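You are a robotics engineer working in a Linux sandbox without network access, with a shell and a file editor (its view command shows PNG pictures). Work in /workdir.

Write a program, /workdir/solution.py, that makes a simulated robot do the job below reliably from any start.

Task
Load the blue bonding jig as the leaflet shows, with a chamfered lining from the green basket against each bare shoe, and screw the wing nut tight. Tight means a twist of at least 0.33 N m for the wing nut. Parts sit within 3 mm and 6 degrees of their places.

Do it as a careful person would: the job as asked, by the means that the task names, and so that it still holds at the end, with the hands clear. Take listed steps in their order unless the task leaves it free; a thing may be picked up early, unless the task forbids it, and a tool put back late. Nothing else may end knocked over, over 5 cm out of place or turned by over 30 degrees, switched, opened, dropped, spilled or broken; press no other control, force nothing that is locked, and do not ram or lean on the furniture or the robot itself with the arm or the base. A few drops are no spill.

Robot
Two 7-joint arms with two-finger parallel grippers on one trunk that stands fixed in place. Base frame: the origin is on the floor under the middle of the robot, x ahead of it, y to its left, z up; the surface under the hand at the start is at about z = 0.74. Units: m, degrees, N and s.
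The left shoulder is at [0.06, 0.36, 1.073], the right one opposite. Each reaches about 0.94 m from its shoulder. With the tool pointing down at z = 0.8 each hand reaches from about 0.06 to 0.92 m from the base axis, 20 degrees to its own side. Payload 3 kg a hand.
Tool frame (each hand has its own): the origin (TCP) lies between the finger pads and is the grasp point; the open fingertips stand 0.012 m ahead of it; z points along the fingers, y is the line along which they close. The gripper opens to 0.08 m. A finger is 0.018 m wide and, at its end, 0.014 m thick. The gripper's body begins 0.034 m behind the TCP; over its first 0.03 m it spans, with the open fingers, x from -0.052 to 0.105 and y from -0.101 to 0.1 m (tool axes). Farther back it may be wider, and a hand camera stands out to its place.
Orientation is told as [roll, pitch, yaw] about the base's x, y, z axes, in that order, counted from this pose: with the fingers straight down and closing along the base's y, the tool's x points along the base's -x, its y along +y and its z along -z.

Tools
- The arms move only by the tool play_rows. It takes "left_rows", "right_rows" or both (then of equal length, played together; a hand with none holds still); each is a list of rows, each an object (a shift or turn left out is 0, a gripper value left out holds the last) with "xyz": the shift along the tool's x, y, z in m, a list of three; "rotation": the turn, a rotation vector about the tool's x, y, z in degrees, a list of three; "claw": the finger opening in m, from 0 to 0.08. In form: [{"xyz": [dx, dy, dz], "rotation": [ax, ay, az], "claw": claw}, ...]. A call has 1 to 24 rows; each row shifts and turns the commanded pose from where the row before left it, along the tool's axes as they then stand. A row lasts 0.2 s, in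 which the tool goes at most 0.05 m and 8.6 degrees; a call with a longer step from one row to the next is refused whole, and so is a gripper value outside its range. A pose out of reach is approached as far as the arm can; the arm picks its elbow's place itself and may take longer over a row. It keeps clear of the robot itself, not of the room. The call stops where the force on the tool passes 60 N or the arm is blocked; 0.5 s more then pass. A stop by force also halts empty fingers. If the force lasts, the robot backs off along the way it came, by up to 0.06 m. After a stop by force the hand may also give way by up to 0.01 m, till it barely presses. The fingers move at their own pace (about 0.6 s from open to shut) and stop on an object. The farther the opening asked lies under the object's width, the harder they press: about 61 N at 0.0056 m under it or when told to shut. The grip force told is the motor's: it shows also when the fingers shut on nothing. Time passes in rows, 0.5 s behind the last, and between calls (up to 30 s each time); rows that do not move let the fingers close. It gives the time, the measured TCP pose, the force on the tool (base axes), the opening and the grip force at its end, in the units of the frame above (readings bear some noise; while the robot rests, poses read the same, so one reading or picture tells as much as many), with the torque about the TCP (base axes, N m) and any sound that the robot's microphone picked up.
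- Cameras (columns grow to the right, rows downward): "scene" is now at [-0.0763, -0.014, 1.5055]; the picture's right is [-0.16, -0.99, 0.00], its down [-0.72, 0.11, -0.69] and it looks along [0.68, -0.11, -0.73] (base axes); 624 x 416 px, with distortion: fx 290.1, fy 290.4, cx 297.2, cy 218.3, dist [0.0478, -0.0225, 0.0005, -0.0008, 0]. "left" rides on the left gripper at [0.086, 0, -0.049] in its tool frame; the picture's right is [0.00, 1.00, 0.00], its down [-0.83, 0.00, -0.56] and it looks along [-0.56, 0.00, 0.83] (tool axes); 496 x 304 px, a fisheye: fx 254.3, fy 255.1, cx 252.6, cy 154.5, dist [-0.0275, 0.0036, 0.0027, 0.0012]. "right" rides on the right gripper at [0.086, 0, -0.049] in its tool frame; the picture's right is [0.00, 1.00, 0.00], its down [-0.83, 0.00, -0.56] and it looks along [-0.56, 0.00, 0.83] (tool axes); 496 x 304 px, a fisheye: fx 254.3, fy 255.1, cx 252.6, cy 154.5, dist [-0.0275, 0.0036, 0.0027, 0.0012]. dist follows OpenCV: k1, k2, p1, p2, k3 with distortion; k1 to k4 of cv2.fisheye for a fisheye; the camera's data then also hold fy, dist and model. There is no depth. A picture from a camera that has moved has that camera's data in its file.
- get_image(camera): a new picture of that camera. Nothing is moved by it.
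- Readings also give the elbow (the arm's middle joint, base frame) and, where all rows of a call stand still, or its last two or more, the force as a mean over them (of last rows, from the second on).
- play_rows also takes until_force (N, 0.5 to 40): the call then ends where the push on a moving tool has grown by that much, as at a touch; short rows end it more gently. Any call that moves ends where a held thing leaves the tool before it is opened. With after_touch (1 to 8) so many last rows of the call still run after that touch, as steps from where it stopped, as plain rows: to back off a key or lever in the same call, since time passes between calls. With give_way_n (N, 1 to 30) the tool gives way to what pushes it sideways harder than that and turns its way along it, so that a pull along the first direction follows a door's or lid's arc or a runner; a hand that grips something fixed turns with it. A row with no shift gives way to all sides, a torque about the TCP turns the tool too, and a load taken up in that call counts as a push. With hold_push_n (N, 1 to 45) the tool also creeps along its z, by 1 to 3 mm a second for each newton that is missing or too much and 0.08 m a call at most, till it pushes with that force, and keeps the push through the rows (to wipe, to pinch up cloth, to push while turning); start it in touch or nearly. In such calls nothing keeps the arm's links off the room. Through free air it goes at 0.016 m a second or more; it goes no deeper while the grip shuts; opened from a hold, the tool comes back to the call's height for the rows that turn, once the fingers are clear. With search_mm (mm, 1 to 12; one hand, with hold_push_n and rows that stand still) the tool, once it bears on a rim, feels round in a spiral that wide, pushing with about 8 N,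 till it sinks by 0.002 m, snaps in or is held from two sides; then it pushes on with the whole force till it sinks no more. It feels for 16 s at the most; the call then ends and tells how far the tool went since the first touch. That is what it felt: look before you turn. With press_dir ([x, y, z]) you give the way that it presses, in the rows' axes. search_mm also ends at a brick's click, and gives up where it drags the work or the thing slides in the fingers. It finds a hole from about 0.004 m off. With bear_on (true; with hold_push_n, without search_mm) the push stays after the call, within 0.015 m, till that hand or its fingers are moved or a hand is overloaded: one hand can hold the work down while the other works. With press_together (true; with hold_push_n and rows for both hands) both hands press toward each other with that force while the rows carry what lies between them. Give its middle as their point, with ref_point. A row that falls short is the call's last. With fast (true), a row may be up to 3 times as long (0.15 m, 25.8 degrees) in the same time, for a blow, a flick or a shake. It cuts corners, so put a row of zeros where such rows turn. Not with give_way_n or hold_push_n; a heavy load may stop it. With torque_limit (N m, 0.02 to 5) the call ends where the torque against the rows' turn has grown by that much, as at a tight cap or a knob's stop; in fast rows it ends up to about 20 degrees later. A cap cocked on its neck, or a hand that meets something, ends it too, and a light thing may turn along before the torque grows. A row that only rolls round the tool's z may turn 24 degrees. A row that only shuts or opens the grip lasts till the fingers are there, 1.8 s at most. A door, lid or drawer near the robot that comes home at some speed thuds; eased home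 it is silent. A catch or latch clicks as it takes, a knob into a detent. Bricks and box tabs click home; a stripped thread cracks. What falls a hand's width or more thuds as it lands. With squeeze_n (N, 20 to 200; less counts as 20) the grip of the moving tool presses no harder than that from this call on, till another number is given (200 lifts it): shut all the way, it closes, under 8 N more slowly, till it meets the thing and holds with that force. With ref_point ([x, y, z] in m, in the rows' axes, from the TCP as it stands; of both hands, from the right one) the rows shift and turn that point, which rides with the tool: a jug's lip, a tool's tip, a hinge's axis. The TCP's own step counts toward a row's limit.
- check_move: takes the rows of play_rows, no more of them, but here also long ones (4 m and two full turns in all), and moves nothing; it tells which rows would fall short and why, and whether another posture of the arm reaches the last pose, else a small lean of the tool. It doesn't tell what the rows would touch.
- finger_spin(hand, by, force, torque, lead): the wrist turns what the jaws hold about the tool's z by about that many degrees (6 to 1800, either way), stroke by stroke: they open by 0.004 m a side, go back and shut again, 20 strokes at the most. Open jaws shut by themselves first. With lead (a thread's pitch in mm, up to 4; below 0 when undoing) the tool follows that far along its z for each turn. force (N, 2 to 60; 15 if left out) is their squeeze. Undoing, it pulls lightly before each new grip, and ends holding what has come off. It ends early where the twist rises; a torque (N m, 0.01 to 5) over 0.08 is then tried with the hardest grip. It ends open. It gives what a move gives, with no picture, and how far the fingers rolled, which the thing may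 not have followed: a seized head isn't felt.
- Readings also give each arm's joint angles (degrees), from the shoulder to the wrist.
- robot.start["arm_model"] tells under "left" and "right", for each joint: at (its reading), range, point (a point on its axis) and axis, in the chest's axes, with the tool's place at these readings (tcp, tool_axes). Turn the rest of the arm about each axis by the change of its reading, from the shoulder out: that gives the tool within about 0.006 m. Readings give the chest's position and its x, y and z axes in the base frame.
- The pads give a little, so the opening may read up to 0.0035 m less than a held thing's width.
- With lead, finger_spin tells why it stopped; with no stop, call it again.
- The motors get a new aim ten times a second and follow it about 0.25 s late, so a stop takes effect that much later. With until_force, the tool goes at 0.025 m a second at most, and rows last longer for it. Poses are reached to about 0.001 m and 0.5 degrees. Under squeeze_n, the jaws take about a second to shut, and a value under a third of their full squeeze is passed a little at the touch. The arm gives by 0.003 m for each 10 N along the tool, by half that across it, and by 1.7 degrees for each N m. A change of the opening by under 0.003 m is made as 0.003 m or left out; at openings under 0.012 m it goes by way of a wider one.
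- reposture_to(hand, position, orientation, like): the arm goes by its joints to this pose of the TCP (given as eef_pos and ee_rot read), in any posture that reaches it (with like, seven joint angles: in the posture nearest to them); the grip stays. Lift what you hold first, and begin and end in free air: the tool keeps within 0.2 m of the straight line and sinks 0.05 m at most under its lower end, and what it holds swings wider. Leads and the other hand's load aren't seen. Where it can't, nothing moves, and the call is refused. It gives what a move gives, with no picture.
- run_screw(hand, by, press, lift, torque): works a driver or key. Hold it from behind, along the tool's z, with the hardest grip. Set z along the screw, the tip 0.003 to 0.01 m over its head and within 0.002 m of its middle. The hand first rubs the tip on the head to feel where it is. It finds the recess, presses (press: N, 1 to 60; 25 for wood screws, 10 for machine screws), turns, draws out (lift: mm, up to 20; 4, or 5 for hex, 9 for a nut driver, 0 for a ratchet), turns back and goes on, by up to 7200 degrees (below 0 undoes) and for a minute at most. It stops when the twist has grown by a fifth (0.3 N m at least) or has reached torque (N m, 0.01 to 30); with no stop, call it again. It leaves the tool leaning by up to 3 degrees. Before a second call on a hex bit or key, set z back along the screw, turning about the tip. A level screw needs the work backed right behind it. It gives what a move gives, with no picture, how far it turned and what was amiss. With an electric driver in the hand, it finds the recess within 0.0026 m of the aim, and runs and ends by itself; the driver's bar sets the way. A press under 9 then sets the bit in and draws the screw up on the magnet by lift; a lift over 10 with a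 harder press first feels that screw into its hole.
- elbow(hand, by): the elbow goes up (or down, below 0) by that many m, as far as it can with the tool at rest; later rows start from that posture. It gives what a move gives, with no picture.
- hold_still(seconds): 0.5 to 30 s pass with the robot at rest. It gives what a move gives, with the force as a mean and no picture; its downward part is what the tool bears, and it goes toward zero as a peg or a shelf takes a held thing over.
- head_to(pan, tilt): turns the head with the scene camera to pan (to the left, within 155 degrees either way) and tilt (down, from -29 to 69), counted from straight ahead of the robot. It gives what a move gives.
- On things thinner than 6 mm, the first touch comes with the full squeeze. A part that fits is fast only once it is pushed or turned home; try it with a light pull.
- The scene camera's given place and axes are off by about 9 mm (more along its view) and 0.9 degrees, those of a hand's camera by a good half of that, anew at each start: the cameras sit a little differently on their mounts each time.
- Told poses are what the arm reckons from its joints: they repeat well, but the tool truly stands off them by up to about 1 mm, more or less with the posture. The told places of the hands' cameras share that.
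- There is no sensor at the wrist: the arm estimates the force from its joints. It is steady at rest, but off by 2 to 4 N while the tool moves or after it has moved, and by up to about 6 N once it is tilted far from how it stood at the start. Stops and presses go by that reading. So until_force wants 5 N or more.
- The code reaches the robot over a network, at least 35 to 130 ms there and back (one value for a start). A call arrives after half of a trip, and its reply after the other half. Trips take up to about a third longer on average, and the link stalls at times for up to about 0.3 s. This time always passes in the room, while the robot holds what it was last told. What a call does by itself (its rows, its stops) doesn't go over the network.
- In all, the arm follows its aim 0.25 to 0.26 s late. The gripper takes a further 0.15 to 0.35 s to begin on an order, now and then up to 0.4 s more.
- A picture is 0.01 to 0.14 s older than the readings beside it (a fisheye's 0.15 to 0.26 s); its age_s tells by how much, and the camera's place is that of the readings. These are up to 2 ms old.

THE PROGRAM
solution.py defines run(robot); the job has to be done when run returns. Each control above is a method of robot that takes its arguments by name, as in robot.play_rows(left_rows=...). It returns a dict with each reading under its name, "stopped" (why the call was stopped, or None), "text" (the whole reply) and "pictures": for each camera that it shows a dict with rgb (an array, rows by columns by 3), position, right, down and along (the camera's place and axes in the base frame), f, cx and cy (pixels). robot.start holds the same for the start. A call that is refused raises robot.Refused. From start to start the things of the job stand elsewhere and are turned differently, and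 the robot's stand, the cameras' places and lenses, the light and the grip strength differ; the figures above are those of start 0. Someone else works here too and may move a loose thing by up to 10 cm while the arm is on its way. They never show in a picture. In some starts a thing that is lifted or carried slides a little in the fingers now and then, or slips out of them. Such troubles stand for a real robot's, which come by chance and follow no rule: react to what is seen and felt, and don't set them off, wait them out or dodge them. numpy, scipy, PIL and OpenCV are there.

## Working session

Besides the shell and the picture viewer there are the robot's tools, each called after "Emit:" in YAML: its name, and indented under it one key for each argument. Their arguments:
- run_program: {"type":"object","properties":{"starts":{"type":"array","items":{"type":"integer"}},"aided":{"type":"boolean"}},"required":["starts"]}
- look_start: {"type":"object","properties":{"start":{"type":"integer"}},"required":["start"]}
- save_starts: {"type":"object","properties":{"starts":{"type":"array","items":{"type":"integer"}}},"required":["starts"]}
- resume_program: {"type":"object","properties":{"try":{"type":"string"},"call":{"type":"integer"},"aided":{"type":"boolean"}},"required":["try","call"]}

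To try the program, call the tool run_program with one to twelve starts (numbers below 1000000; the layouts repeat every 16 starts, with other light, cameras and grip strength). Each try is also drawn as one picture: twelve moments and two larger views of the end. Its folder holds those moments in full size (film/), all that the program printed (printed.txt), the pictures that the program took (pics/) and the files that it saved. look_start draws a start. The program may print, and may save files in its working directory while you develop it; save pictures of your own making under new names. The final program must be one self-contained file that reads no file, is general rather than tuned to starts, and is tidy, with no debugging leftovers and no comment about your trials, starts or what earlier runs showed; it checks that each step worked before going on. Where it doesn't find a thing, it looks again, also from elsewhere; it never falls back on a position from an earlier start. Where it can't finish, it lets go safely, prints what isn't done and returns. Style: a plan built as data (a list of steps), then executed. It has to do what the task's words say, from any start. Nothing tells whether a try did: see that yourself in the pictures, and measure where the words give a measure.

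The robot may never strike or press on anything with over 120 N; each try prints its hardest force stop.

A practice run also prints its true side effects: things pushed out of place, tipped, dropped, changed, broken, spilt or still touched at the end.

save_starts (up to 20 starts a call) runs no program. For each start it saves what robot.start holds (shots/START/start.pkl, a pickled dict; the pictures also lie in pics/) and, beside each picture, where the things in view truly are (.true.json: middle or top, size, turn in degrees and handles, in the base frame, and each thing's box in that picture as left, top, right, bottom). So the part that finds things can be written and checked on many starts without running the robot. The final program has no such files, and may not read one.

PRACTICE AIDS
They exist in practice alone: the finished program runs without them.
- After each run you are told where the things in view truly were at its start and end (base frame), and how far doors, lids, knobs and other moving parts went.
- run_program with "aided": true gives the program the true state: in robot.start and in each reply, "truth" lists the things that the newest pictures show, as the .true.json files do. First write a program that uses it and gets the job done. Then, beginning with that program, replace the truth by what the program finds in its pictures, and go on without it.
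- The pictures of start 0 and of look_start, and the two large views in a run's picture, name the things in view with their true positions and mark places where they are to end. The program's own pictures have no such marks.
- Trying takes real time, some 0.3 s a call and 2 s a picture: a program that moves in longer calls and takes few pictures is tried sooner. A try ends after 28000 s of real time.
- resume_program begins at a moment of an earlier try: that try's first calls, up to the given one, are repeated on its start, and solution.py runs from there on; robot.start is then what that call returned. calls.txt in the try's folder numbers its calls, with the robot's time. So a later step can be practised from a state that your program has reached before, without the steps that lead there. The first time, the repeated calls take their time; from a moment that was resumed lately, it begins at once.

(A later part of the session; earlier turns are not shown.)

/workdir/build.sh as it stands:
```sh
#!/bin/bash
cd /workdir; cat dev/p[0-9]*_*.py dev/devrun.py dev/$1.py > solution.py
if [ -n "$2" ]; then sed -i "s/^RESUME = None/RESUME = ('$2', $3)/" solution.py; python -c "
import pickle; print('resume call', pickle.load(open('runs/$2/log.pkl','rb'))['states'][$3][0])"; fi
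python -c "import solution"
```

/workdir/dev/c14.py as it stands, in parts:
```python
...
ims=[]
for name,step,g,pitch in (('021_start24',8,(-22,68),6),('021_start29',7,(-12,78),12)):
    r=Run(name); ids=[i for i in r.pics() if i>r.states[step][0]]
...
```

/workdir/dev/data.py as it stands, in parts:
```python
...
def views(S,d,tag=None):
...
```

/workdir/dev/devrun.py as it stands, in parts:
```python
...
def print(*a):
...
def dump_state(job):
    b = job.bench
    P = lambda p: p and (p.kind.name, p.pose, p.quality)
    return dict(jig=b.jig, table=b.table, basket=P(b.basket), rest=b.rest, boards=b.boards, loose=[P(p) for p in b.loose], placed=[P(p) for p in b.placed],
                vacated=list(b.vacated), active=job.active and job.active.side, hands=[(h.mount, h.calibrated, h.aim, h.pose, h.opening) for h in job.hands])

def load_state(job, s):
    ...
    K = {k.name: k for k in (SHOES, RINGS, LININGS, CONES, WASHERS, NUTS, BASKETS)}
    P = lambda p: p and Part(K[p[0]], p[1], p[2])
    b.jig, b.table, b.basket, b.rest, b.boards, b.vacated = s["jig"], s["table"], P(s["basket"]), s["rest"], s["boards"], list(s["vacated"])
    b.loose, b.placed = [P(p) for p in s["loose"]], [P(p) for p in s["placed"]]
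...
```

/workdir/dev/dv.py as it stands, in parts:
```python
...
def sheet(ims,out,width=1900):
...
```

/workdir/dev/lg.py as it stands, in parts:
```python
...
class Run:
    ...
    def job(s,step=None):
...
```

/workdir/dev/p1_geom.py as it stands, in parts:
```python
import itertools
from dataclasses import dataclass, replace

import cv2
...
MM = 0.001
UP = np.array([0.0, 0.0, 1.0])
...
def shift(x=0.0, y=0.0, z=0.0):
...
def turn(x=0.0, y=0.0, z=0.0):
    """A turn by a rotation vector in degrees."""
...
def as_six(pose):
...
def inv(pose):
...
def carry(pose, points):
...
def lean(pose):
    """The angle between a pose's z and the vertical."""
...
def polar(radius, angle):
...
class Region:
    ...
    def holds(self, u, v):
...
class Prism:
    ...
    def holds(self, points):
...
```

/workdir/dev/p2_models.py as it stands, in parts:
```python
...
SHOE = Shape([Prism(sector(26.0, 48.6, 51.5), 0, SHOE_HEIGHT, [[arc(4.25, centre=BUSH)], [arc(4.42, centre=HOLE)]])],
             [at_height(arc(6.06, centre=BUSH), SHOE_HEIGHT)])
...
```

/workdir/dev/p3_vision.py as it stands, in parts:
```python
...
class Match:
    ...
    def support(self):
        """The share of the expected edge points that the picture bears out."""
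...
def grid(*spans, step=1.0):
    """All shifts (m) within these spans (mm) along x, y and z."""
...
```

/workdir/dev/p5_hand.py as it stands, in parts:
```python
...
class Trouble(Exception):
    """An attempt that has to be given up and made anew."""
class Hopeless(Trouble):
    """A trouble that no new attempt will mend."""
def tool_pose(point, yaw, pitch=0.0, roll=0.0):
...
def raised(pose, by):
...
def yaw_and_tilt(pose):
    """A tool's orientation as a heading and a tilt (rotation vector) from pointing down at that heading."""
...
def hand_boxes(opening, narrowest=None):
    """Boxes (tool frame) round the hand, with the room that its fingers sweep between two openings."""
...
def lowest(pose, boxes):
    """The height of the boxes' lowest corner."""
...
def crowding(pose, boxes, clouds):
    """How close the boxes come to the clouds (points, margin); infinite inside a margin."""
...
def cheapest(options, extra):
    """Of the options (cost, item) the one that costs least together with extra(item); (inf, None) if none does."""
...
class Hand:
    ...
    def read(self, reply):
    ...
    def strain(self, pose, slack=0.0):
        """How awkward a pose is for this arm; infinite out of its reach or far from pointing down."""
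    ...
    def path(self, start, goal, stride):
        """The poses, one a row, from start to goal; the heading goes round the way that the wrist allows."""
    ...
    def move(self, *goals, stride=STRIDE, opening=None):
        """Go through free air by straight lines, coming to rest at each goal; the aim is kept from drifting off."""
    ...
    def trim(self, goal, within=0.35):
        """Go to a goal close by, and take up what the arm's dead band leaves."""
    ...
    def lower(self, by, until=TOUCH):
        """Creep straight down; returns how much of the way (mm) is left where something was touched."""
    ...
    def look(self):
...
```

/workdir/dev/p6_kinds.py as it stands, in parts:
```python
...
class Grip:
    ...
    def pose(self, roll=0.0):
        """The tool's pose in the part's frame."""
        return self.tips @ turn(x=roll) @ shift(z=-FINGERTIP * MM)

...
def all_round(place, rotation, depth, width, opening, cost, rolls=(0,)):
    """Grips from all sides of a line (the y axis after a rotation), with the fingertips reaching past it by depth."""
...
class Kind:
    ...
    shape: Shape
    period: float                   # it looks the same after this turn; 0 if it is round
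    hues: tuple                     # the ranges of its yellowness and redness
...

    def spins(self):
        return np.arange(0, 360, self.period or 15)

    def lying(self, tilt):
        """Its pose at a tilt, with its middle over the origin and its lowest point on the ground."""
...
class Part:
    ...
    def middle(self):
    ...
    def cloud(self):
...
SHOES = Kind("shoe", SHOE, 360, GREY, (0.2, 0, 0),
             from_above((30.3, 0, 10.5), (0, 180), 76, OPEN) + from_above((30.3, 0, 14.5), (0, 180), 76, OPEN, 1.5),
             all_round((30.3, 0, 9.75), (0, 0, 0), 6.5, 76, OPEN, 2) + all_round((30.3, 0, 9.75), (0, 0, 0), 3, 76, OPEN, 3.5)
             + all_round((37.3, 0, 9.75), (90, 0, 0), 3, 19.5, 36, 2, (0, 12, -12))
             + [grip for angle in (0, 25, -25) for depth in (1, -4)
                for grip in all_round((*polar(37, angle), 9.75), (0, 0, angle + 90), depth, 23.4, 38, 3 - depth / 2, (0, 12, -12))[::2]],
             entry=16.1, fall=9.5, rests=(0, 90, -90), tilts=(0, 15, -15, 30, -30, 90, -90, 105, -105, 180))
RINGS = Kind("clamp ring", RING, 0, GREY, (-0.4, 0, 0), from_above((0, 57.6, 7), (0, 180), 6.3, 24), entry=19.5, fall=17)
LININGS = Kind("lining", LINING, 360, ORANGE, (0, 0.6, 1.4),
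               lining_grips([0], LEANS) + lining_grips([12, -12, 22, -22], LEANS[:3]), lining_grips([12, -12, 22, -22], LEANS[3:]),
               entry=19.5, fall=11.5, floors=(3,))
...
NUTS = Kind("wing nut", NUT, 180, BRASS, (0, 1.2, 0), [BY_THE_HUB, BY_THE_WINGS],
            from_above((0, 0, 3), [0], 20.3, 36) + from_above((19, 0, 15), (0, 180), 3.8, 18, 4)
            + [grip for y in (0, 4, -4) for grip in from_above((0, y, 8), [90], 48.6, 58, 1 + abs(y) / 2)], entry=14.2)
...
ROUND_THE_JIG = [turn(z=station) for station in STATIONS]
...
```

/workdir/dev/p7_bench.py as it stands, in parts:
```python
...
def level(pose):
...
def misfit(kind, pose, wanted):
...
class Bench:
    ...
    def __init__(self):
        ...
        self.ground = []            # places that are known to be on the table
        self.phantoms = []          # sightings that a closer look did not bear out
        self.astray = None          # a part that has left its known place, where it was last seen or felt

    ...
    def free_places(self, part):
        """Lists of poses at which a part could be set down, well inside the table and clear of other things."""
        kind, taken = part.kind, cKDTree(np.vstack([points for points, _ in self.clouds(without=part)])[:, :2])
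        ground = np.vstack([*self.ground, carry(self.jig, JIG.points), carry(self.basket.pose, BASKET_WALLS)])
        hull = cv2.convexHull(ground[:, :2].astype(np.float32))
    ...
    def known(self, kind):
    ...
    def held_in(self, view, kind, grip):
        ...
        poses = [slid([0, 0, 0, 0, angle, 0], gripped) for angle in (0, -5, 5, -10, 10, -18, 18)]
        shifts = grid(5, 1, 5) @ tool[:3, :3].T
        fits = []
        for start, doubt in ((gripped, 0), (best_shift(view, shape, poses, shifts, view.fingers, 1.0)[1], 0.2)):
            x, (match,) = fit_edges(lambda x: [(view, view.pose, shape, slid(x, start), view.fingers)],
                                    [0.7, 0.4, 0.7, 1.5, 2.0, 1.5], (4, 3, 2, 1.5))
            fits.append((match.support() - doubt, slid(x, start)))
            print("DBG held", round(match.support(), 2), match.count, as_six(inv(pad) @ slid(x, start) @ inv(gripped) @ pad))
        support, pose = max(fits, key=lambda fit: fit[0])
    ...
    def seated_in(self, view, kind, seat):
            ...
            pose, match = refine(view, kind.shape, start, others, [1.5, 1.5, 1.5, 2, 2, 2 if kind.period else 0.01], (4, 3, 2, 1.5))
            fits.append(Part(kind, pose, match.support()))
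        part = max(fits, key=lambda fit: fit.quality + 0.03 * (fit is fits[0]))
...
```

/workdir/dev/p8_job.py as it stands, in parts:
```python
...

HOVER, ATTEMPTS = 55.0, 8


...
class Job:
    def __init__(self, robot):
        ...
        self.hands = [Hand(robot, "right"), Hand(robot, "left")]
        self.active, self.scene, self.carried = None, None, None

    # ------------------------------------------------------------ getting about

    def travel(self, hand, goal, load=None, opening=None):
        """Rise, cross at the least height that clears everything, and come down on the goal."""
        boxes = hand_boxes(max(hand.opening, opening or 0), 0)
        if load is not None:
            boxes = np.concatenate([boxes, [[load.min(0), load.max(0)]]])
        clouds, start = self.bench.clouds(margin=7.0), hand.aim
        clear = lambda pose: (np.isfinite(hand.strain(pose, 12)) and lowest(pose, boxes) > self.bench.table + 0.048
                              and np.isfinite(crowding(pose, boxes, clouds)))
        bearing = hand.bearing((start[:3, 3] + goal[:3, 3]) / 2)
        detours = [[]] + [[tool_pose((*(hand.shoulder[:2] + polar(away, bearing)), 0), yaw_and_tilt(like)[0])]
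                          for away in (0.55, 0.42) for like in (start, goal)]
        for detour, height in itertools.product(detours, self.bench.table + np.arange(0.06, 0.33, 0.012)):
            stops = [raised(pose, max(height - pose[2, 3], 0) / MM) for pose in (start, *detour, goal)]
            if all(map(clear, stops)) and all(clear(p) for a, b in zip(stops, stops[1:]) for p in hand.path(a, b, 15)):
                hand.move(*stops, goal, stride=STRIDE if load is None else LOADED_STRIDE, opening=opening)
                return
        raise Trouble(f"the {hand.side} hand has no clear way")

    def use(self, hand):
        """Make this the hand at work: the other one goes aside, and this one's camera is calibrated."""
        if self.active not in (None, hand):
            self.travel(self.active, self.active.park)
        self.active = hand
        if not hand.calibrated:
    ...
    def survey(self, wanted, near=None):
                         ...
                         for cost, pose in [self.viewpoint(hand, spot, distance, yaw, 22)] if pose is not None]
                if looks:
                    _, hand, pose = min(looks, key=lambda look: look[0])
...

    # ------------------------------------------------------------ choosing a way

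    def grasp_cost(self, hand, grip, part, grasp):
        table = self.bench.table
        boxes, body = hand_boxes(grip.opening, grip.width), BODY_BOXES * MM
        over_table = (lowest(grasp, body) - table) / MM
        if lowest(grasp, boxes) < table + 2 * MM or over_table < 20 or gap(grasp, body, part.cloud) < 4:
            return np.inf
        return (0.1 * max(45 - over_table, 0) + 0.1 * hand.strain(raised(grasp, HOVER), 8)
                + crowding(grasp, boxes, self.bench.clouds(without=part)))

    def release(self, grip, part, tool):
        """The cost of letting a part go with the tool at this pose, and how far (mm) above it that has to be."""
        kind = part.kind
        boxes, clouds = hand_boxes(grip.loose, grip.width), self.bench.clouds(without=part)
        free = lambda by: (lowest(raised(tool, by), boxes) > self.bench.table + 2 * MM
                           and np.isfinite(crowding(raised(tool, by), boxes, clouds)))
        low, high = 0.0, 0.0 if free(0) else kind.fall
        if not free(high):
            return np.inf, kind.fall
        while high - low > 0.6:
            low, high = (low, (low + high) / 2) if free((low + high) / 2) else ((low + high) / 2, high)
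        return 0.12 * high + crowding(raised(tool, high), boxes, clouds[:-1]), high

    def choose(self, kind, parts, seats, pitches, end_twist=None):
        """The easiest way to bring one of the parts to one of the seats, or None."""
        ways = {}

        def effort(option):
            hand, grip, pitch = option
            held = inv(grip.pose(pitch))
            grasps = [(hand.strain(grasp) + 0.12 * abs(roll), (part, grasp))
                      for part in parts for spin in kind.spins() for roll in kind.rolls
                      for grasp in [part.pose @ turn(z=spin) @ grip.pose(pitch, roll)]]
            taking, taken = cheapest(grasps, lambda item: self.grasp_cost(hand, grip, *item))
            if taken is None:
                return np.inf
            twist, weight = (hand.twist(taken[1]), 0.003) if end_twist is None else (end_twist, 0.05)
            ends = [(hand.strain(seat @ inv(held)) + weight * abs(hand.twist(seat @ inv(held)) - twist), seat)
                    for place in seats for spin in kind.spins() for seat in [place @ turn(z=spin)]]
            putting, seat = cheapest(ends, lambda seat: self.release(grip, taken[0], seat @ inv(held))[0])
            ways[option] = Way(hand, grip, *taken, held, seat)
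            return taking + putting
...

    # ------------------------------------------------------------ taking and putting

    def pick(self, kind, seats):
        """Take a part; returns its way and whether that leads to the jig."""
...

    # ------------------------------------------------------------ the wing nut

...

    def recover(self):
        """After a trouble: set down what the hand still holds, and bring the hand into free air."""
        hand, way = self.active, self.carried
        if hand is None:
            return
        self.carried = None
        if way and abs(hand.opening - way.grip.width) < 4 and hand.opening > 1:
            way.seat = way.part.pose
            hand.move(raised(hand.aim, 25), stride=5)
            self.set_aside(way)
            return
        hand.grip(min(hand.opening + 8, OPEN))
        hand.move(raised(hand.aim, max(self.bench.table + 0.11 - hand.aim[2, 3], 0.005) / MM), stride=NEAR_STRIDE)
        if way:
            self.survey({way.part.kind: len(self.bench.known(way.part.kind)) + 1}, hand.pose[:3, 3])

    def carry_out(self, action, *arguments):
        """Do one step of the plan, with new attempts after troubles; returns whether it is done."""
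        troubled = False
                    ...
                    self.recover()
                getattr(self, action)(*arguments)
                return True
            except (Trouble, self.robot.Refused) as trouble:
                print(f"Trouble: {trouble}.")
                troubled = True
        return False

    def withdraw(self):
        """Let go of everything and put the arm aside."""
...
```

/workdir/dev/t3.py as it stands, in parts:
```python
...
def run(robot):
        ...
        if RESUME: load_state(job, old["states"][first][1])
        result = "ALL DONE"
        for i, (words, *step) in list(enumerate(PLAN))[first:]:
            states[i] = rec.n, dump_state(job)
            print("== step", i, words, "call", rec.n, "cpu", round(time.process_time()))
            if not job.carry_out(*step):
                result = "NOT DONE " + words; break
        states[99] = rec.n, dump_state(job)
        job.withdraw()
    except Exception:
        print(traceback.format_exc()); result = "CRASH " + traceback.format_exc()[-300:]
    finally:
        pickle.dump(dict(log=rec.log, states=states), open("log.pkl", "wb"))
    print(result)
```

```bash
cd /workdir/dev
python - <<'E'
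s=open('p7_bench.py').read()
s=s.replace('''        shifts = grid(5, 1, 5) @ tool[:3, :3].T''','''        shifts = (grid(2, 1, 4) + 3 * MM * UP) @ tool[:3, :3].T''')
s=s.replace("view.fingers, 1.0)[1], 0.2)):","view.fingers, 1.0)[1], 0.05)):")
s=s.replace('''            fits.append((match.support() - doubt, slid(x, start)))
''','''            sideways = as_six(inv(pad) @ slid(x, start) @ inv(gripped) @ pad)[0]
            fits.append((match.support() - doubt * (1 + abs(sideways)), slid(x, start)))
''')
s=s.replace('''        self.phantoms = []          # sightings that a closer look did not bear out
''','')
s=s.replace("fits.append(Part(kind, pose, match.support()))","fits.append(Part(kind, pose, match.support(), tumbled=True))")
open('p7_bench.py','w').write(s)

s=open('../bak/a/p8_job.py').read()
def between(a,b,new):
    global s
    i=s.index(a); k=s.index(b,i); s=s[:i]+new+s[k:]
s=s.replace('''        self.active, self.scene, self.carried = None, None, None
''','''        self.active, self.scene = None, None
        self.way, self.holding = None, False
        self.failures = []          # ways that ended in trouble
''')
between("    def travel(","    def use(",'''    def travel(self, hand, goal, load=None, opening=None):
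        """Rise, cross at the least height that clears everything, and come down on the goal."""
        bench, start, boxes = self.bench, hand.aim, hand_boxes(max(hand.opening, opening or 0), 0)
        if load is not None:
            boxes = np.concatenate([boxes, [[load.min(0), load.max(0)]]])
        clouds = bench.clouds(margin=7.0)

        def clear(pose):
            unseen = LOOSE_PARTS_HEIGHT if bench.from_stud(pose[:3, 3]) < 0.26 else CLUTTER_HEIGHT
            return (np.isfinite(hand.strain(pose, 12)) and lowest(pose, boxes) > bench.table + unseen
                    and lowest(pose, BODY_BOXES) > bench.table + CLUTTER_HEIGHT and np.isfinite(crowding(pose, boxes, clouds)))

        bearing = hand.bearing((start[:3, 3] + goal[:3, 3]) / 2)
        detours = [[]] + [[tool_pose((*(hand.shoulder[:2] + polar(away, bearing)), 0), yaw_and_tilt(like)[0])]
                          for away in (0.55, 0.42) for like in (start, goal)]
        for detour, height in itertools.product(detours, bench.table + np.arange(0.06 if load is None else 0.044, 0.33, 0.009)):
            stops = [raised(pose, max(height - pose[2, 3], 0) / MM) for pose in (start, *detour, goal)]
            if all(map(clear, stops)) and all(clear(p) for a, b in zip(stops, stops[1:]) for p in hand.path(a, b, 15)):
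                hand.move(*stops, goal, stride=STRIDE if load is None else LOADED_STRIDE, opening=opening)
                return
        raise Trouble(f"the {hand.side} hand has no clear way")

''')
s=s.replace("HOVER, ATTEMPTS = 55.0, 8\n","HOVER, ATTEMPTS = 55.0, 10\nLOOSE_PARTS_HEIGHT, CLUTTER_HEIGHT = 0.029, 0.048\n")
between("                if looks:","    # ------------------------------------------------------------ choosing",'''                if not looks:
                    continue
                _, hand, pose = min(looks, key=lambda look: look[0])
                self.use(hand)
                with suppress(Trouble):
                    self.travel(hand, pose, opening=OPEN)
                    views.append(hand.look())
                    for kind in missing():
                        bench.notice(views[-1], kind)
                    print("DBG survey", spot, [(p.kind.name, round(p.quality, 2)) for p in bench.loose])

    def find(self, kind):
        """The parts of a kind to choose from: one that has gone astray is sought, and one that lies on the jig goes first."""
        bench = self.bench
        if bench.astray:
            self.survey({kind: len(bench.known(kind)) + 1}, bench.astray.middle)
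            bench.astray = None
        elif not bench.known(kind):
            self.survey({kind: 1}, bench.basket.middle if kind is LININGS else None)
        if not bench.known(kind):
            raise Hopeless(f"no {kind.name} was found")
        return [part for part in bench.known(kind) if bench.from_stud(part.cloud).min() < 0.065] or bench.known(kind)

''')
between("    def grasp_cost(","    # ------------------------------------------------------------ taking",'''    def grasp_cost(self, hand, grip, part, grasp):
        boxes = hand_boxes(grip.opening, grip.width)
        cost = self.bench.table_cost(grasp, boxes) + 0.1 * hand.strain(raised(grasp, HOVER), 8)
        if not np.isfinite(cost) or gap(grasp, BODY_BOXES, part.cloud) < 4:
            return np.inf
        if part.tumbled and min(gap(raised(grasp, by), hand_boxes(grip.opening), part.cloud) for by in (0, 6, 12)) < 0.5:
            return np.inf
        for failed in self.failures:
            cost += 3 * (failed.hand is hand) * np.exp(-np.sum((as_six(inv(failed.grasp) @ grasp) / 25) ** 2))
        return cost + crowding(grasp, boxes, self.bench.clouds(without=part))

    def release(self, grip, part, tool):
        """The cost of letting a part go with the tool at this pose, and how far (mm) above it that has to be."""
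        bench, fall, boxes = self.bench, part.kind.fall, hand_boxes(grip.loose, grip.width)
        if not np.isfinite(bench.table_cost(raised(tool, fall), boxes)):
            return np.inf, fall
        clouds = bench.clouds(without=part)
        cost = lambda by, clouds: bench.table_cost(raised(tool, by), boxes) + crowding(raised(tool, by), boxes, clouds)
        free = lambda by: np.isfinite(cost(by, clouds))
        low, high = 0.0, 0.0 if free(0) else fall
        if not free(high):
            return np.inf, fall
        while high - low > 0.6:
            low, high = (low, (low + high) / 2) if free((low + high) / 2) else ((low + high) / 2, high)
        return 0.12 * high + cost(high, clouds[:-1]), high

    def best_seat(self, hand, grip, part, seats, twist):
        """The cost of putting a held part on the easiest of the seats, and that seat; the wrist is now at this twist."""
        twist, weight = (WOUND_BACK, 0.05) if part.kind is NUTS else (twist, 0.003)
        ends = [(hand.strain(seat @ grip.pose()), seat) for place in seats for seat in part.kind.spun(place)]
        ends = [(cost + weight * abs(hand.twist(seat @ grip.pose()) - twist), seat) for cost, seat in ends if np.isfinite(cost)]
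        return cheapest(ends, lambda seat: self.release(grip, part, seat @ grip.pose())[0])

    def choose(self, grips, parts, seats):
        """The easiest way to bring one of the parts to one of the seats, or None."""
        ways = {}

        def effort(option):
            hand, grip = option
            grasps = [(hand.strain(grasp) + 0.12 * abs(roll), (part, grasp)) for part in parts for roll in grip.rolls
                      for grasp in part.kind.spun(part.pose) @ grip.pose(roll)]
            taking, taken = cheapest(grasps, lambda item: self.grasp_cost(hand, grip, *item))
            if taken is None:
                return np.inf
            putting, seat = self.best_seat(hand, grip, taken[0], seats, hand.twist(taken[1]))
            ways[option] = Way(hand, grip, *taken, inv(grip.pose()), seat)
            return taking + putting

        cost, option = cheapest([(1.5 * (hand is not self.active) + 1.5 * (not hand.calibrated) + grip.cost, (hand, grip))
                                 for hand in self.hands for grip in grips], effort)
        print("DBG choose", round(cost, 1), option[0].side, as_six(option[1].tips)[:3], option[1].opening, "lean", *(round(lean(p)) for p in (ways[option].part.pose, ways[option].seat, ways[option].grasp @ DOWN, ways[option].seat @ option[1].pose() @ DOWN))) if option and parts[0].quality else 0
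        return ways.get(option)

    def plan(self, kind, seats):
        """A way to a seat on the jig or, where there is none, to a better place on the table; and which it is."""
        parts = self.find(kind)
        upright = [part for part in parts if lean(part.pose) < 10]
        way = (kind is LININGS and self.choose(kind.grips, upright, seats[:1])) or self.choose(kind.grips, upright, seats)
        if way:
            return way, True
        for part in parts:
            for places in self.bench.free_places(part):
                while way := self.choose([*kind.grips, *kind.other_grips], [part], places):
                    if lean(way.seat) > 1 or self.choose(kind.grips, [Part(kind, way.seat)], seats):
                        return way, False
                    places = [place for place in places if misfit(kind, place, way.seat)[1] > 1]
        self.bench.lose(parts[0])
        raise Trouble(f"no hand can bring the {kind.name} to its seat")

''')
between("    def pick(","    # ------------------------------------------------------------ the wing nut",'''    def approach(self, kind, seats):
        """Bring a hand over a part that is still where it was seen; returns its way and whether that leads to the jig."""
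        for _ in range(5):
            way, direct = self.plan(kind, seats)
            self.way, hand, grip, part = way, way.hand, way.grip, way.part
            self.use(hand)
            before = part.pose
            self.travel(hand, raised(way.grasp, HOVER), opening=grip.opening)
            if self.bench.look_again(hand.look(), part):
                way.grasp = part.pose @ inv(before) @ way.grasp
                if max(misfit(kind, part.pose, before)) < 15 and np.isfinite(self.grasp_cost(hand, grip, part, way.grasp)):
                    return way, direct
        raise Trouble(f"the {kind.name} is not where it was seen")

    def pick(self, way):
        hand, grip, part, name = way.hand, way.grip, way.part, way.part.kind.name
        hold = inv(part.pose) @ way.grasp
        top = (part.cloud[:, 2].max() - lowest(way.grasp, hand_boxes(grip.opening))) / MM
        hand.move(raised(way.grasp, top + 5), stride=15)
        if not self.bench.look_closely(hand.look(), part):
            raise Trouble(f"the {name} has moved")
        hand.trim(raised(part.pose @ hold, top + 3))
        left = hand.lower((hand.pose[2, 3] - (part.pose @ hold)[2, 3]) / MM)
        print("DBG grasp off", as_six(inv(part.pose @ hold) @ hand.pose), left)
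        if left > 1.5:
            raise Trouble(f"the fingers met something at the {name}")
        hand.grip(grip.width - 8)
        print("DBG width", hand.opening)
        if not grip.holds(hand.opening):
            raise Trouble(f"the grip missed the {name}")
        self.bench.lose(part)
        self.holding = True
        hand.move(raised(hand.aim, 22), stride=5)
        self.check_hold(way)

    def check_hold(self, way):
        """Feel whether the part is still in the fingers; if not, it lies somewhere on the way since it was last felt."""
        part, now = self.bench.astray, way.hand.pose @ way.held
        if not way.grip.holds(way.hand.opening):
            part.pose = shift(*(now - part.pose)[:3, 3] / 2) @ part.pose
            raise Trouble(f"the {part.kind.name} slipped from the fingers")
        part.pose = now

    def carry_to(self, way, height):
        self.travel(way.hand, raised(way.seat @ inv(way.held), height), load=carry(way.held, way.part.kind.shape.points))
        self.check_hold(way)

    def see_hold(self, way):
        """Measure how the part sits in the fingers; returns the view and whether the part shows in it."""
        view = way.hand.look()
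        held = self.bench.held_in(view, way.part.kind, way.grip)
        way.held = way.held if held is None else held
        return view, held is not None

    def line_up(self, way):
        """Measure the held part against the jig and bring it just over its seat; returns the tool's seated pose."""
        hand, kind = way.hand, way.part.kind
        for _ in range(3):
            view, seen = self.see_hold(way)
            if not seen:
                raise Trouble(f"the {kind.name} is not seen in the fingers")
            jig = self.bench.jig_in(view, [(kind.shape, view.tool @ way.held)])
            goal = level(jig) @ inv(self.bench.jig) @ way.seat @ inv(way.held)
            off = as_six(inv(goal) @ raised(hand.pose, (goal[2, 3] - hand.pose[2, 3]) / MM))
            print("DBG line up", as_six(inv(self.bench.jig) @ jig), off)
            if np.linalg.norm(off[:3]) < 3 and np.linalg.norm(off[3:]) < 4:
                break
            hand.move(raised(goal, kind.entry + 8), stride=NEAR_STRIDE)
        hand.trim(raised(goal, kind.entry + 3))
        self.check_hold(way)
        return goal

    def put_on_jig(self, way):
        hand, kind = way.hand, way.part.kind
        for _ in range(4):
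            goal = self.line_up(way)
            above = lambda: (hand.pose[2, 3] - goal[2, 3]) / MM
            fall = self.release(way.grip, way.part, goal)[1]
            left = hand.lower(above() - fall - 0.3, until=12)
            print("DBG lowered", fall, left, above(), hand.force)
            if above() < kind.fall + 0.8:
                break
            hand.move(raised(goal, kind.entry + 8), stride=5)
        else:
            raise Trouble(f"the {kind.name} does not go onto its seat")
        self.let_go(hand, way.grip)

    def let_go(self, hand, grip):
        hand.grip(grip.loose)
        self.holding = False
        hand.move(raised(hand.aim, 15), stride=5)
        hand.move(raised(hand.aim, HOVER - 15), opening=OPEN)

    def set_aside(self, way):
        """Set the part down on the table, to take it anew."""
        hand = way.hand
        self.carry_to(way, 30)
        self.see_hold(way)
        goal = way.seat @ inv(way.held)
        hand.move(raised(goal, self.release(way.grip, way.part, goal)[1] + 8), stride=NEAR_STRIDE)
        self.check_hold(way)
        hand.lower(8)
        self.let_go(hand, way.grip)

    def fetch(self, kind, seats):
        """Take a part with a grip that brings it to a free seat; on the way it may be set down and taken anew."""
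        for _ in range(4):
            way, direct = self.approach(kind, self.bench.free_seats(kind, seats))
            self.pick(way)
            if direct:
                self.carry_to(way, kind.entry + 9)
                return way
            self.set_aside(way)
        raise Trouble(f"no grip brings the {kind.name} to its seat")

    def confirm(self, hand, kind, seat):
        """Check, from more sides if in doubt, that a part sits on its seat; one that is seen off it counts as loose again."""
        bench, seen = self.bench, []
        for yaw in (None, 50, -50):
            pose = None if yaw is None else self.viewpoint(hand, carry(seat, kind.shape.middle), 0.16, yaw, 5)[1]
            if pose is not None:
                self.travel(hand, pose, opening=OPEN)
            part, (distance, angle) = bench.seated_in(hand.look(), kind, seat)
            print("DBG seated", kind.name, round(part.quality, 2), as_six(inv(seat) @ part.pose), distance, angle)
            if part.quality > 0.45 and distance < 3.5 and angle < 5:
                bench.placed.append(Part(kind, seat, part.quality))
                bench.astray = None
                return
            seen.append(part)
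        part = max(seen, key=lambda part: part.quality)
        if part.quality > 0.6:
            bench.add(part)
        raise Trouble(f"the {kind.name} is not on its seat")

    def load(self, kind, seats):
        """Put a part on a free seat, unless one that slipped from the fingers has fallen onto it."""
        for part, seat in itertools.product(self.find(kind), self.bench.free_seats(kind, seats)):
            if max(misfit(kind, part.pose, seat)) < 4:
                self.bench.lose(part)
                self.confirm(self.active, kind, seat)
                return
        way = self.fetch(kind, seats)
        self.put_on_jig(way)
        self.confirm(way.hand, kind, way.seat)

''')
between("    def recover(","    def carry_out(",'''    def recover(self):
        """After a trouble: set down what the hand still holds, and bring the hand into free air."""
        hand, way, holding = self.active, self.way, self.holding
        self.way, self.holding = None, False
        self.failures += [way] if way else []
        if hand is None:
            return
        hand.move(raised(hand.aim, 10 if holding else 0), stride=5)
        if holding and way.grip.holds(hand.opening):
            seats = (self.best_seat(hand, way.grip, way.part, places, hand.twist(hand.aim))[1]
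                     for places in self.bench.free_places(way.part))
            way.seat = next((seat for seat in seats if seat is not None), way.part.pose)
            self.set_aside(way)
        else:
            hand.grip(hand.opening + 10)
            hand.move(raised(hand.aim, max(self.bench.table + 0.11 - hand.aim[2, 3], 0.005) / MM), stride=NEAR_STRIDE)

''')
s=s.replace('''                getattr(self, action)(*arguments)
''','''                getattr(self, action)(*arguments)
                self.way = None
''')
s=s.replace("HOVER, ATTEMPTS = 55.0, 10\n","HOVER, ATTEMPTS, WOUND_BACK = 55.0, 10, 140.0\n")
open('p8_job.py','w').write(s)

s=open('p6_kinds.py').read()
s=s.replace('''    def spins(self):
        return np.arange(0, 360, self.period or 15)
''','''    def __post_init__(self):
        self.spins = np.array([turn(z=angle) for angle in range(0, 360, self.period or 15)])

    def spun(self, pose):
        """The poses at which it looks just as at this one."""
        return pose @ self.spins
''').replace("period: float ","period: int   ")
s=s.replace('''        return self.tips @ turn(x=roll) @ shift(z=-FINGERTIP * MM)''','''        return (self.tips @ turn(x=roll) if roll else self.tips) @ shift(z=-FINGERTIP * MM)''')
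open('p6_kinds.py','w').write(s)
s=open('p1_geom.py').read().replace("import itertools\n","import itertools\nfrom contextlib import suppress\n"); open('p1_geom.py','w').write(s)
s=open('devrun.py').read()
s=s.replace("P = lambda p: p and (p.kind.name, p.pose, p.quality)","P = lambda p: p and (p.kind.name, p.pose, p.quality, p.tumbled)")
s=s.replace("vacated=list(b.vacated)","ground=list(b.ground), astray=P(b.astray)")
s=s.replace("Part(K[p[0]], p[1], p[2])","Part(K[p[0]], *p[1:])")
s=s.replace('b.boards, b.vacated =','b.boards, b.ground =').replace('list(s["vacated"])','list(s.get("ground", s.get("vacated")))\n    b.astray = P(s.get("astray"))')
open('devrun.py','w').write(s)
E
cat > c17.py <<'E'
exec(open('c9.py').read().split("r=Run(")[0])
r=Run('021_start26')
j=r.job(11); b=j.bench
t=time.time(); w,d=j.plan(NUTS,b.free_seats(NUTS,ON_THE_WASHER)); print(time.time()-t,d,w.hand.side,as_six(w.grip.tips),as_six(w.seat))
for name in ('021_start26','021_start19','020_start25'):
  r=Run(name)
  for tilt in (90,-90,180):
    for yaw in (0,90,200):
      j=r.job(2); b=j.bench; sh=b.known(SHOES); part=sh[0]
      part.pose=shift(*part.middle[:2],b.table)@turn(z=yaw)@SHOES.lying(tilt); part.tumbled=True
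      j.find=lambda k:[part]
      t=time.time()
      try:
        w,d=j.plan(SHOES,b.free_seats(SHOES,ROUND_THE_JIG)); print(name,tilt,yaw,round(time.time()-t,1),d,w.hand.side,w.grip.width,[round(lean(p)) for p in (w.seat,w.grasp@DOWN,w.seat@w.grip.pose()@DOWN)],as_six(inv(b.jig)@w.seat)[:3],j.release(w.grip,part,w.seat@w.grip.pose())[1])
      except Trouble as e: print(name,tilt,yaw,round(time.time()-t,1),e)
E
python c17.py
```

```text
2.259904146194458 False left [   0.     -4.      8.   -127.28  127.28    0.  ] [716.96 -80.11 747.76   0.     0.   -60.  ]
021_start26 90 0 1.5 False right 19.5 [90, 15, 15] [ -3.39 209.79  35.2 ] 0.0
021_start26 90 90 1.0 False right 76 [30, 30, 30] [ -1.51 244.08  10.9 ] 2.96875
021_start26 90 200 0.9 False right 76 [30, 30, 30] [ -1.51 244.08  10.9 ] 2.96875
021_start26 -90 0 1.4 False right 76 [30, 30, 30] [ 11.45 189.49 -21.49] 0.0
021_start26 -90 90 1.3 False right 76 [30, 30, 30] [ 11.45 189.49 -21.49] 0.0
021_start26 -90 200 1.9 False right 19.5 [90, 15, 15] [ -3.39 209.79 -29.59] 0.0
021_start26 180 0 3.1 False right 23.4 [180, 15, 15] [ 37.62 219.52   6.1 ] 0.0
021_start26 180 90 3.8 False right 23.4 [180, 15, 15] [ 37.62 219.52   6.1 ] 0.0
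021_start26 180 200 3.5 False right 23.4 [180, 15, 15] [-25.42 204.56   6.1 ] 0.0
021_start19 90 0 6.0 False right 76 [90, 15, 15] [ 72.28 185.73  35.2 ] 0.0
021_start19 90 90 5.6 False right 76 [90, 15, 15] [ 82.23 202.51  35.2 ] 0.0
021_start19 90 200 6.1 False right 76 [90, 15, 15] [ 82.23 202.51  35.2 ] 0.0
021_start19 -90 0 7.6 False right 19.5 [90, 0, 0] [ 82.03 185.62 -29.59] 0.0
021_start19 -90 90 7.9 False right 19.5 [90, 0, 0] [ 72.48 202.62 -29.59] 0.0
021_start19 -90 200 7.4 False right 19.5 [90, 0, 0] [ 72.48 202.62 -29.59] 0.0
021_start19 180 0 11.7 False right 23.4 [180, 15, 15] [105.12 177.6    6.1 ] 0.0
021_start19 180 90 10.9 False right 23.4 [180, 15, 15] [105.12 177.6    6.1 ] 0.0
021_start19 180 200 11.5 False right 23.4 [180, 15, 15] [105.12 177.6    6.1 ] 0.0
020_start25 90 0 3.4 False right 76 [90, 15, 15] [ 81.77 212.7   35.2 ] 9.5
020_start25 90 90 3.2 False right 76 [90, 15, 15] [ 81.77 212.7   35.2 ] 9.5
020_start25 90 200 3.0 False right 76 [90, 15, 15] [ 70.73 196.63  35.2 ] 9.5
020_start25 -90 0 4.6 False right 76 [90, 15, 15] [ -9.13 204.79 -29.59] 2.375
020_start25 -90 90 4.9 False right 76 [90, 15, 15] [ -9.13 204.79 -29.59] 2.375
020_start25 -90 200 3.9 False right 76 [90, 15, 15] [-20.17 188.71 -29.59] 2.375
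020_start25 180 0 6.9 False right 23.4 [180, 0, 0] [ 94.59 231.36   6.1 ] 9.5
020_start25 180 90 6.2 False right 23.4 [180, 0, 0] [ 94.59 231.36   6.1 ] 9.5
020_start25 180 200 5.9 False right 23.4 [180, 15, 15] [ 90.2  175.43   6.1 ] 9.5
```

```bash
cd /workdir/dev; cat > c19.py <<'E'
exec(open('c9.py').read().split("r=Run(")[0])
r=Run('021_start19'); j=r.job(2); b=j.bench
# free table limits
for tilt in (0,15,30,40,90,105,-90,-105,-30,180):
    pose=shift(.5,0,b.table)@SHOES.lying(tilt); part=Part(SHOES,pose,tumbled=True)
    for g0 in (0,96):
        ok=[];rel=[]
        for g in SHOES.other_grips[g0:g0+96]:
            t=pose@g.pose(); a=round(lean(t@DOWN)*np.sign(t[2,0]),1)
            if abs(a)>60: continue
            bx=hand_boxes(80,76)
            if np.isfinite(b.table_cost(t,bx)) and gap(t,BODY_BOXES,part.cloud)>4: ok.append(a)
            if np.isfinite(b.table_cost(raised(t,9.5),bx)): rel.append(a)
        print(tilt,g0,'grasp',ok and (min(ok),max(ok)),'release',min(rel),max(rel))
ims=[]
for name in ('021_start26','021_start19','020_start25','021_start27','021_start28','021_start29'):
    r=Run(name); j=r.job(2); b=j.bench; part=b.known(SHOES)[0]
    im=np.zeros((400,400,3),np.uint8)
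    P=lambda p:np.c_[200-(p[:,1]-b.jig[1,3])*500,200-(p[:,0]-b.jig[0,3])*500].astype(int)
    for pts,_ in b.clouds(without=part):
        for u in P(pts): cv2.circle(im,tuple(map(int,u)),0,(255,255,255))
    for u in P(part.cloud): cv2.circle(im,tuple(map(int,u)),0,(0,255,255))
    for k,pl in zip(range(3),b.free_places(part)):
        u=P(carry(pl[0],SHOE.middle)[None])[0]; cv2.circle(im,tuple(map(int,u)),20,(0,255,0)); cv2.putText(im,str(k),tuple(map(int,u)),0,.4,(0,255,0))
    ims.append(im)
sheet(ims,'../v/a.png',1200)
E
python c19.py | sed 's/np.float64//g'
```

```text
0 0 grasp ((-7.5), (7.5)) release -30.0 45.0
0 96 grasp ((-22.5), (30.0)) release -30.0 52.5
15 0 grasp ((-22.5), (45.0)) release -30.0 52.5
15 96 grasp ((-30.0), (45.0)) release -30.0 52.5
30 0 grasp ((-30.0), (45.0)) release -30.0 52.5
30 96 grasp ((-30.0), (45.0)) release -30.0 52.5
40 0 grasp ((-27.5), (50.0)) release -35.0 57.5
40 96 grasp ((-32.5), (50.0)) release -35.0 57.5
90 0 grasp ((-30.0), (45.0)) release -30.0 52.5
90 96 grasp ((-30.0), (52.5)) release -30.0 60.0
105 0 grasp ((-30.0), (52.5)) release -30.0 60.0
105 96 grasp ((-30.0), (52.5)) release -37.5 60.0
-90 0 grasp ((-22.5), (45.0)) release -30.0 52.5
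-90 96 grasp ((-30.0), (45.0)) release -30.0 52.5
-105 0 grasp ((-30.0), (45.0)) release -30.0 52.5
-105 96 grasp ((-30.0), (45.0)) release -30.0 52.5
-30 0 grasp ((-22.5), (45.0)) release -30.0 52.5
-30 96 grasp ((-30.0), (45.0)) release -30.0 52.5
180 0 grasp ((-7.5), (7.5)) release -30.0 45.0
180 96 grasp ((-22.5), (30.0)) release -30.0 52.5
```

View /workdir/v/a.png

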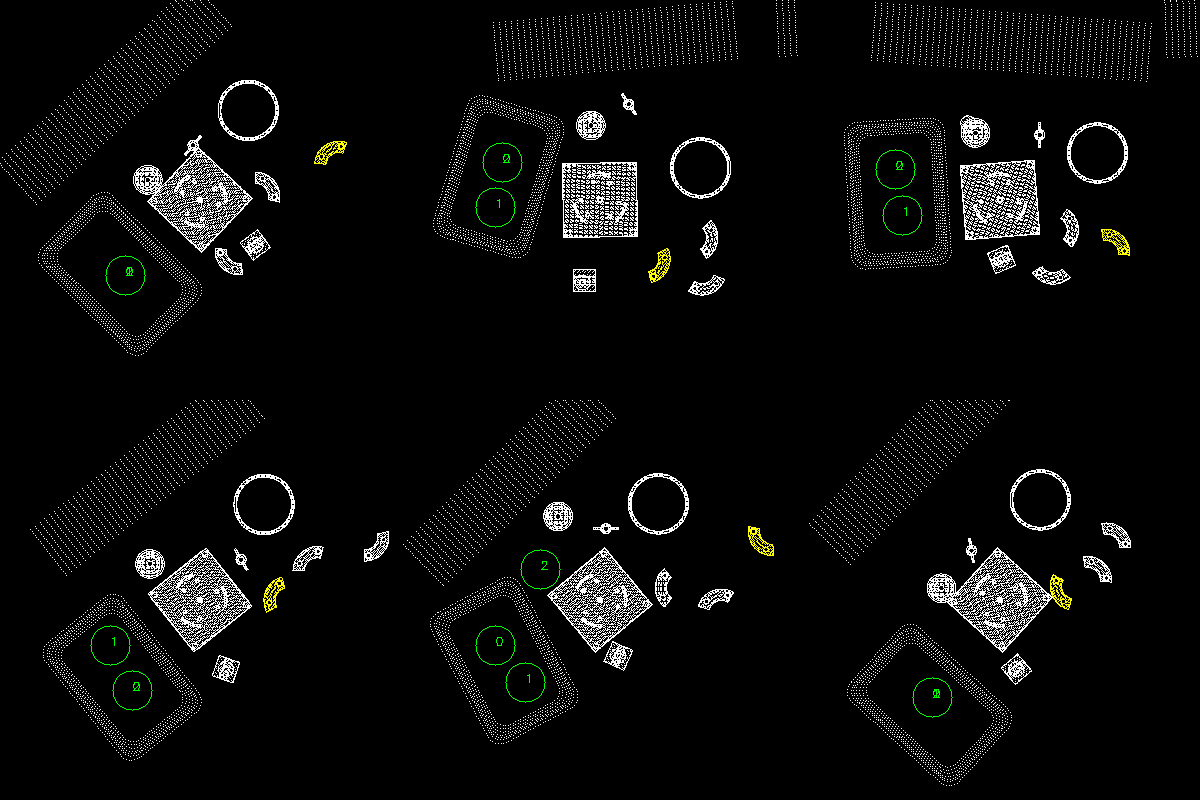

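```bash
cd /workdir/dev; python - <<'E'
s=open('p7_bench.py').read()
s=s.replace('''        kind, taken = part.kind, cKDTree(np.vstack([points for points, _ in self.clouds(without=part)])[:, :2])
''','''        kind, hollows = part.kind, [carry(self.basket.pose, grid(100, 60, 0, step=20)), *(p.middle for p in self.known(RINGS))]
        taken = cKDTree(np.vstack([points for points, _ in self.clouds(without=part)] + hollows)[:, :2])
''')
open('p7_bench.py','w').write(s)
s=open('p6_kinds.py').read()
s=s.replace('''             all_round((30.3, 0, 9.75), (0, 0, 0), 6.5, 76, OPEN, 2) + all_round((30.3, 0, 9.75), (0, 0, 0), 3, 76, OPEN, 3.5)
''','''             [grip for depth in (6, 3, 0) for grip in all_round((30.3, 0, 9.75), (0, 0, 0), depth, 76, OPEN, 4 - depth / 3)]
''')
open('p6_kinds.py','w').write(s)
E
cat > c17.py <<'E'
exec(open('c9.py').read().split("r=Run(")[0])
r=Run('021_start26')
j=r.job(11); b=j.bench
t=time.time(); w,d=j.plan(NUTS,b.free_seats(NUTS,ON_THE_WASHER)); print(time.time()-t,d,w.hand.side,as_six(w.grip.tips),as_six(w.seat))
for name in ('021_start26','021_start19','020_start25','020_start17'):
  r=Run(name)
  for tilt in (90,-90,180):
    row=[]
    for yaw in (0,90,160,250):
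      j=r.job(4); b=j.bench; sh=b.known(SHOES); part=sh[0]; b.ground=[p.middle for p in r.job(2).bench.loose]
      part.pose=shift(*part.middle[:2],b.table)@turn(z=yaw)@SHOES.lying(tilt); part.tumbled=True
      j.find=lambda k:[part]
      t=time.time()
      try:
        w,d=j.plan(SHOES,b.free_seats(SHOES,ROUND_THE_JIG)); row.append('%2ds %s %d %s f%d'%(time.time()-t,w.hand.side[0],w.grip.width,[round(lean(p)) for p in (w.seat,w.grasp@DOWN,w.seat@w.grip.pose()@DOWN)],j.release(w.grip,part,w.seat@w.grip.pose())[1]))
      except Trouble as e: row.append('%2ds NONE'%(time.time()-t))
    print(name[4:],tilt,' | '.join(row))
E
python c17.py
```

```text
2.0945091247558594 False left [   0.     -4.      8.   -127.28  127.28    0.  ] [716.96 -80.11 747.76   0.     0.   -60.  ]
start26 90  1s r 76 [15, 45, 30] f1 |  4s r 76 [90, 8, 8] f0 |  7s r 19 [90, 8, 8] f0 |  2s r 76 [15, 22, 53] f6
start26 -90  7s r 19 [90, 15, 15] f0 |  3s r 76 [15, 22, 53] f7 | 10s r 19 [90, 15, 15] f0 | 11s r 76 [90, 8, 8] f0
start26 180 14s r 23 [180, 0, 0] f0 | 14s r 76 [105, 23, 53] f3 | 16s r 23 [180, 0, 0] f0 | 13s r 76 [105, 23, 53] f0
start19 90  1s r 76 [15, 22, 53] f5 |  0s r 76 [15, 52, 23] f0 |  2s r 19 [90, 15, 15] f0 |  2s r 76 [90, 23, 23] f0
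start19 -90  3s r 19 [90, 22, 22] f0 |  2s r 19 [90, 22, 22] f0 |  1s r 76 [15, 23, 53] f7 |  1s r 76 [15, 45, 30] f2
start19 180  5s r 76 [105, 23, 53] f0 |  4s r 76 [105, 45, 30] f0 |  5s r 76 [105, 23, 53] f1 |  5s r 76 [105, 45, 30] f0
start25 90  1s r 76 [15, 52, 23] f0 |  1s r 76 [15, 52, 23] f0 |  1s r 76 [15, 52, 23] f0 |  1s r 76 [15, 22, 53] f5
start25 -90  4s r 76 [30, 8, 52] f4 |  2s r 76 [15, 22, 53] f7 |  2s r 76 [15, 23, 53] f7 |  2s r 76 [15, 45, 30] f2
start25 180  7s r 76 [105, 23, 53] f0 |  6s r 76 [105, 45, 30] f0 |  7s r 76 [105, 23, 53] f1 |  7s r 76 [105, 23, 53] f0
start17 90  1s r 76 [90, 23, 23] f0 |  1s r 19 [90, 15, 15] f0 |  0s r 76 [15, 23, 53] f5 |  0s r 76 [15, 22, 53] f5
start17 -90  1s r 76 [15, 22, 53] f7 |  0s r 76 [15, 22, 53] f7 |  2s r 76 [90, 15, 15] f0 |  1s r 19 [90, 22, 23] f0
start17 180  3s r 76 [105, 23, 53] f1 |  3s r 76 [105, 23, 53] f1 |  2s r 76 [105, 23, 53] f0 |  2s r 76 [105, 23, 53] f0
```

```bash
cd /workdir/dev; sed -i 's/tilts=(0, 15, -15, 30, -30, 90, -90, 105, -105, 180)/tilts=(0, 30, -30, 37.5, -37.5, 90, -90, 105, -105, 180)/' p6_kinds.py
cat > c17.py <<'E'
exec(open('c9.py').read().split("r=Run(")[0])
for name in sys.argv[1:]:
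  r=Run(name)
  for tilt in (90,-90,180):
    row=[]
    for yaw in (0,90,160,250):
      j=r.job(4); b=j.bench; sh=b.known(SHOES); part=sh[0]; b.ground=[p.middle for p in r.job(2).bench.loose]
      part.pose=shift(*part.middle[:2],b.table)@turn(z=yaw)@SHOES.lying(tilt); part.tumbled=True
      j.find=lambda k:[part]
      txt=''
      try:
        for n in range(6):
          w,d=j.plan(SHOES,b.free_seats(SHOES,ROUND_THE_JIG)); j.active=w.hand
          if d: break
          txt+='%s%d:%d,%d,%d '%(w.hand.side[0],w.grip.width,*[round(lean(p)) for p in (w.seat,w.grasp@DOWN,w.seat@w.grip.pose()@DOWN)])
          t=np.degrees(np.arctan2(-w.seat[2,0],w.seat[2,2])); y=np.degrees(np.arctan2(w.seat[1,1],w.seat[0,1]))-90
          part.pose=shift(*carry(w.seat,SHOE.middle)[:2],b.table)@turn(z=y)@SHOES.lying(90*round(t/90))
        else: txt+='LOOP'
      except Trouble as e: txt+='NONE'
      row.append(txt)
    print(name[9:],tilt,' | '.join(row))
E
export OMP_NUM_THREADS=1; (python c17.py 021_start26 021_start19 020_start25 > /tmp/a.txt &  python c17.py 020_start17 021_start28 020_start20 020_start30 > /tmp/b.txt; wait); cat /tmp/a.txt /tmp/b.txt
```

```text
26 90 r76:30,45,15  | r76:38,15,38  | r76:38,0,52  | r76:30,15,45 
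26 -90 r19:90,15,15 r76:30,45,15  | r76:30,15,45  | r76:38,0,52  | r76:38,0,52 
26 180 r23:180,0,0 r76:105,23,53 r76:30,15,45  | r76:105,23,53 r76:30,15,45  | r23:180,0,0 r76:105,22,53 r76:30,15,45  | r76:105,23,53 r76:30,15,45 
19 90 r76:30,45,15  | r76:30,45,15  | r76:38,0,52  | r76:38,0,52 
19 -90 r76:38,0,52  | r76:38,0,52  | r76:30,45,15  | r76:30,45,15 
19 180 r76:105,23,53 r76:30,15,45  | r76:105,45,30 r76:30,45,15  | r76:105,23,53 r76:30,15,45  | r76:105,45,30 r76:30,45,15 
25 90 r76:30,45,15  | r76:30,45,15  | r76:30,15,45  | r76:30,15,45 
25 -90 r76:30,8,52  | r76:30,15,45  | r76:30,45,15  | r76:30,45,15 
25 180 r76:105,23,53 r76:30,15,45  | r76:105,45,30 r76:30,45,15  | r76:105,23,53 r76:30,15,45  | r76:105,23,53 r76:30,15,45 
17 90 r76:90,23,23 r76:30,15,45  | r19:90,15,15 r76:30,8,52  | r76:30,45,15  | r76:30,15,45 
17 -90 r76:30,45,15  | r76:30,15,45  | r76:90,15,15 r76:30,8,52  | r19:90,22,23 r76:30,8,52 
17 180 r76:105,23,53 r76:30,8,52  | r76:105,23,53 r76:30,8,52  | r76:105,23,53 r76:30,15,45  | r76:105,23,53 r76:30,15,45 
28 90 r76:30,8,52  | r76:30,45,15  | r76:30,15,45  | r76:30,15,45 
28 -90 r76:30,15,45  | r76:30,15,45  | r76:30,8,52  | r76:30,30,30 
28 180 r76:105,23,53 r76:30,15,45  | r76:105,45,30 r76:30,30,30  | r76:105,23,53 r76:30,15,45  | r76:105,23,53 r76:30,15,45 
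20 90 r76:30,45,15  | r76:30,45,15  | r76:30,15,45  | r76:30,15,45 
20 -90 r76:30,8,52  | r76:30,8,52 r23:0,0,0  | r76:30,45,15  | r76:30,45,15 
20 180 r76:105,23,53 r76:30,30,30  | r76:105,45,30 r76:30,30,30  | r76:105,23,53 r76:30,30,30  | r76:105,45,30 r76:30,30,30 
30 90 r76:30,45,15  | r76:30,45,15  | r76:30,8,52  | r76:30,8,52 
30 -90 r76:30,8,52  | r76:30,15,45  | r76:30,15,45  | r76:30,45,15 
30 180 r76:105,23,53 r76:30,15,45  | r76:105,45,30 r76:30,45,15  | r76:105,23,53 r76:30,15,45  | r76:105,45,30 r76:30,45,15 
```

```bash
cd /workdir/dev; python - <<'E'
s=open('t3.py').read()
s=s.replace('''        result = "ALL DONE"
''','''        result = "ALL DONE"
        rng = np.random.default_rng(int(abs(robot.start["left_eef_pos"][0]) * 1e4 + robot.start["pictures"]["left"]["f"] * 100))
        plain, drops = job.carry_to, [0]
        def carry_to(way, height):
            if way.part.kind is SHOES and height != 30 and drops[0] < 2 * (len(job.bench.placed) + 1):
                drops[0] += 1
                b, h = job.bench, way.hand
                f = rng.uniform(0.3, 1.0)
                at = way.part.middle * (1 - f) + carry(way.seat, SHOE.middle) * f
                on_jig = b.from_stud(at) < 0.11
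                for _ in range(30):
                    pitch = rng.uniform(-25, 25) if on_jig and rng.random() < 0.6 else rng.choice([-50, 50, 45, -45])
                    tool = tool_pose((*at[:2], b.table + 0.05), yaw_and_tilt(h.aim)[0] + rng.uniform(-90, 90), pitch, rng.uniform(-8, 8))
                    load = carry(way.held, SHOE.points); boxes = np.concatenate([hand_boxes(80, 0), [[load.min(0), load.max(0)]]])
                    while not (np.isfinite(crowding(tool, boxes, b.clouds(margin=7))) and lowest(tool, BODY_BOXES) > b.table + 0.05): tool = raised(tool, 3)
                    if h.strain(tool) < 2 and tool[2, 3] < b.table + 0.095: break
                job.travel(h, tool, load=load)
                print("DBG DROP at", as_six(inv(b.jig) @ tool)[:3], pitch)
                h.grip(OPEN); h.grip(68)
                job.check_hold(way)
            plain(way, height)
        job.carry_to = carry_to
''').replace("list(enumerate(PLAN))[first:]","list(enumerate(PLAN))[first:5]")
open('t7.py','w').write(s)
s=open('p8_job.py').read()
s=s.replace('''                print(f"Trouble: {trouble}.")
                troubled = True
''','''                print(f"Trouble: {trouble}.")
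                troubled = True
                if isinstance(trouble, Hopeless):
                    break
''')
open('p8_job.py','w').write(s)
E
cd ..; ./build.sh t7
```

```text
(no output)
```

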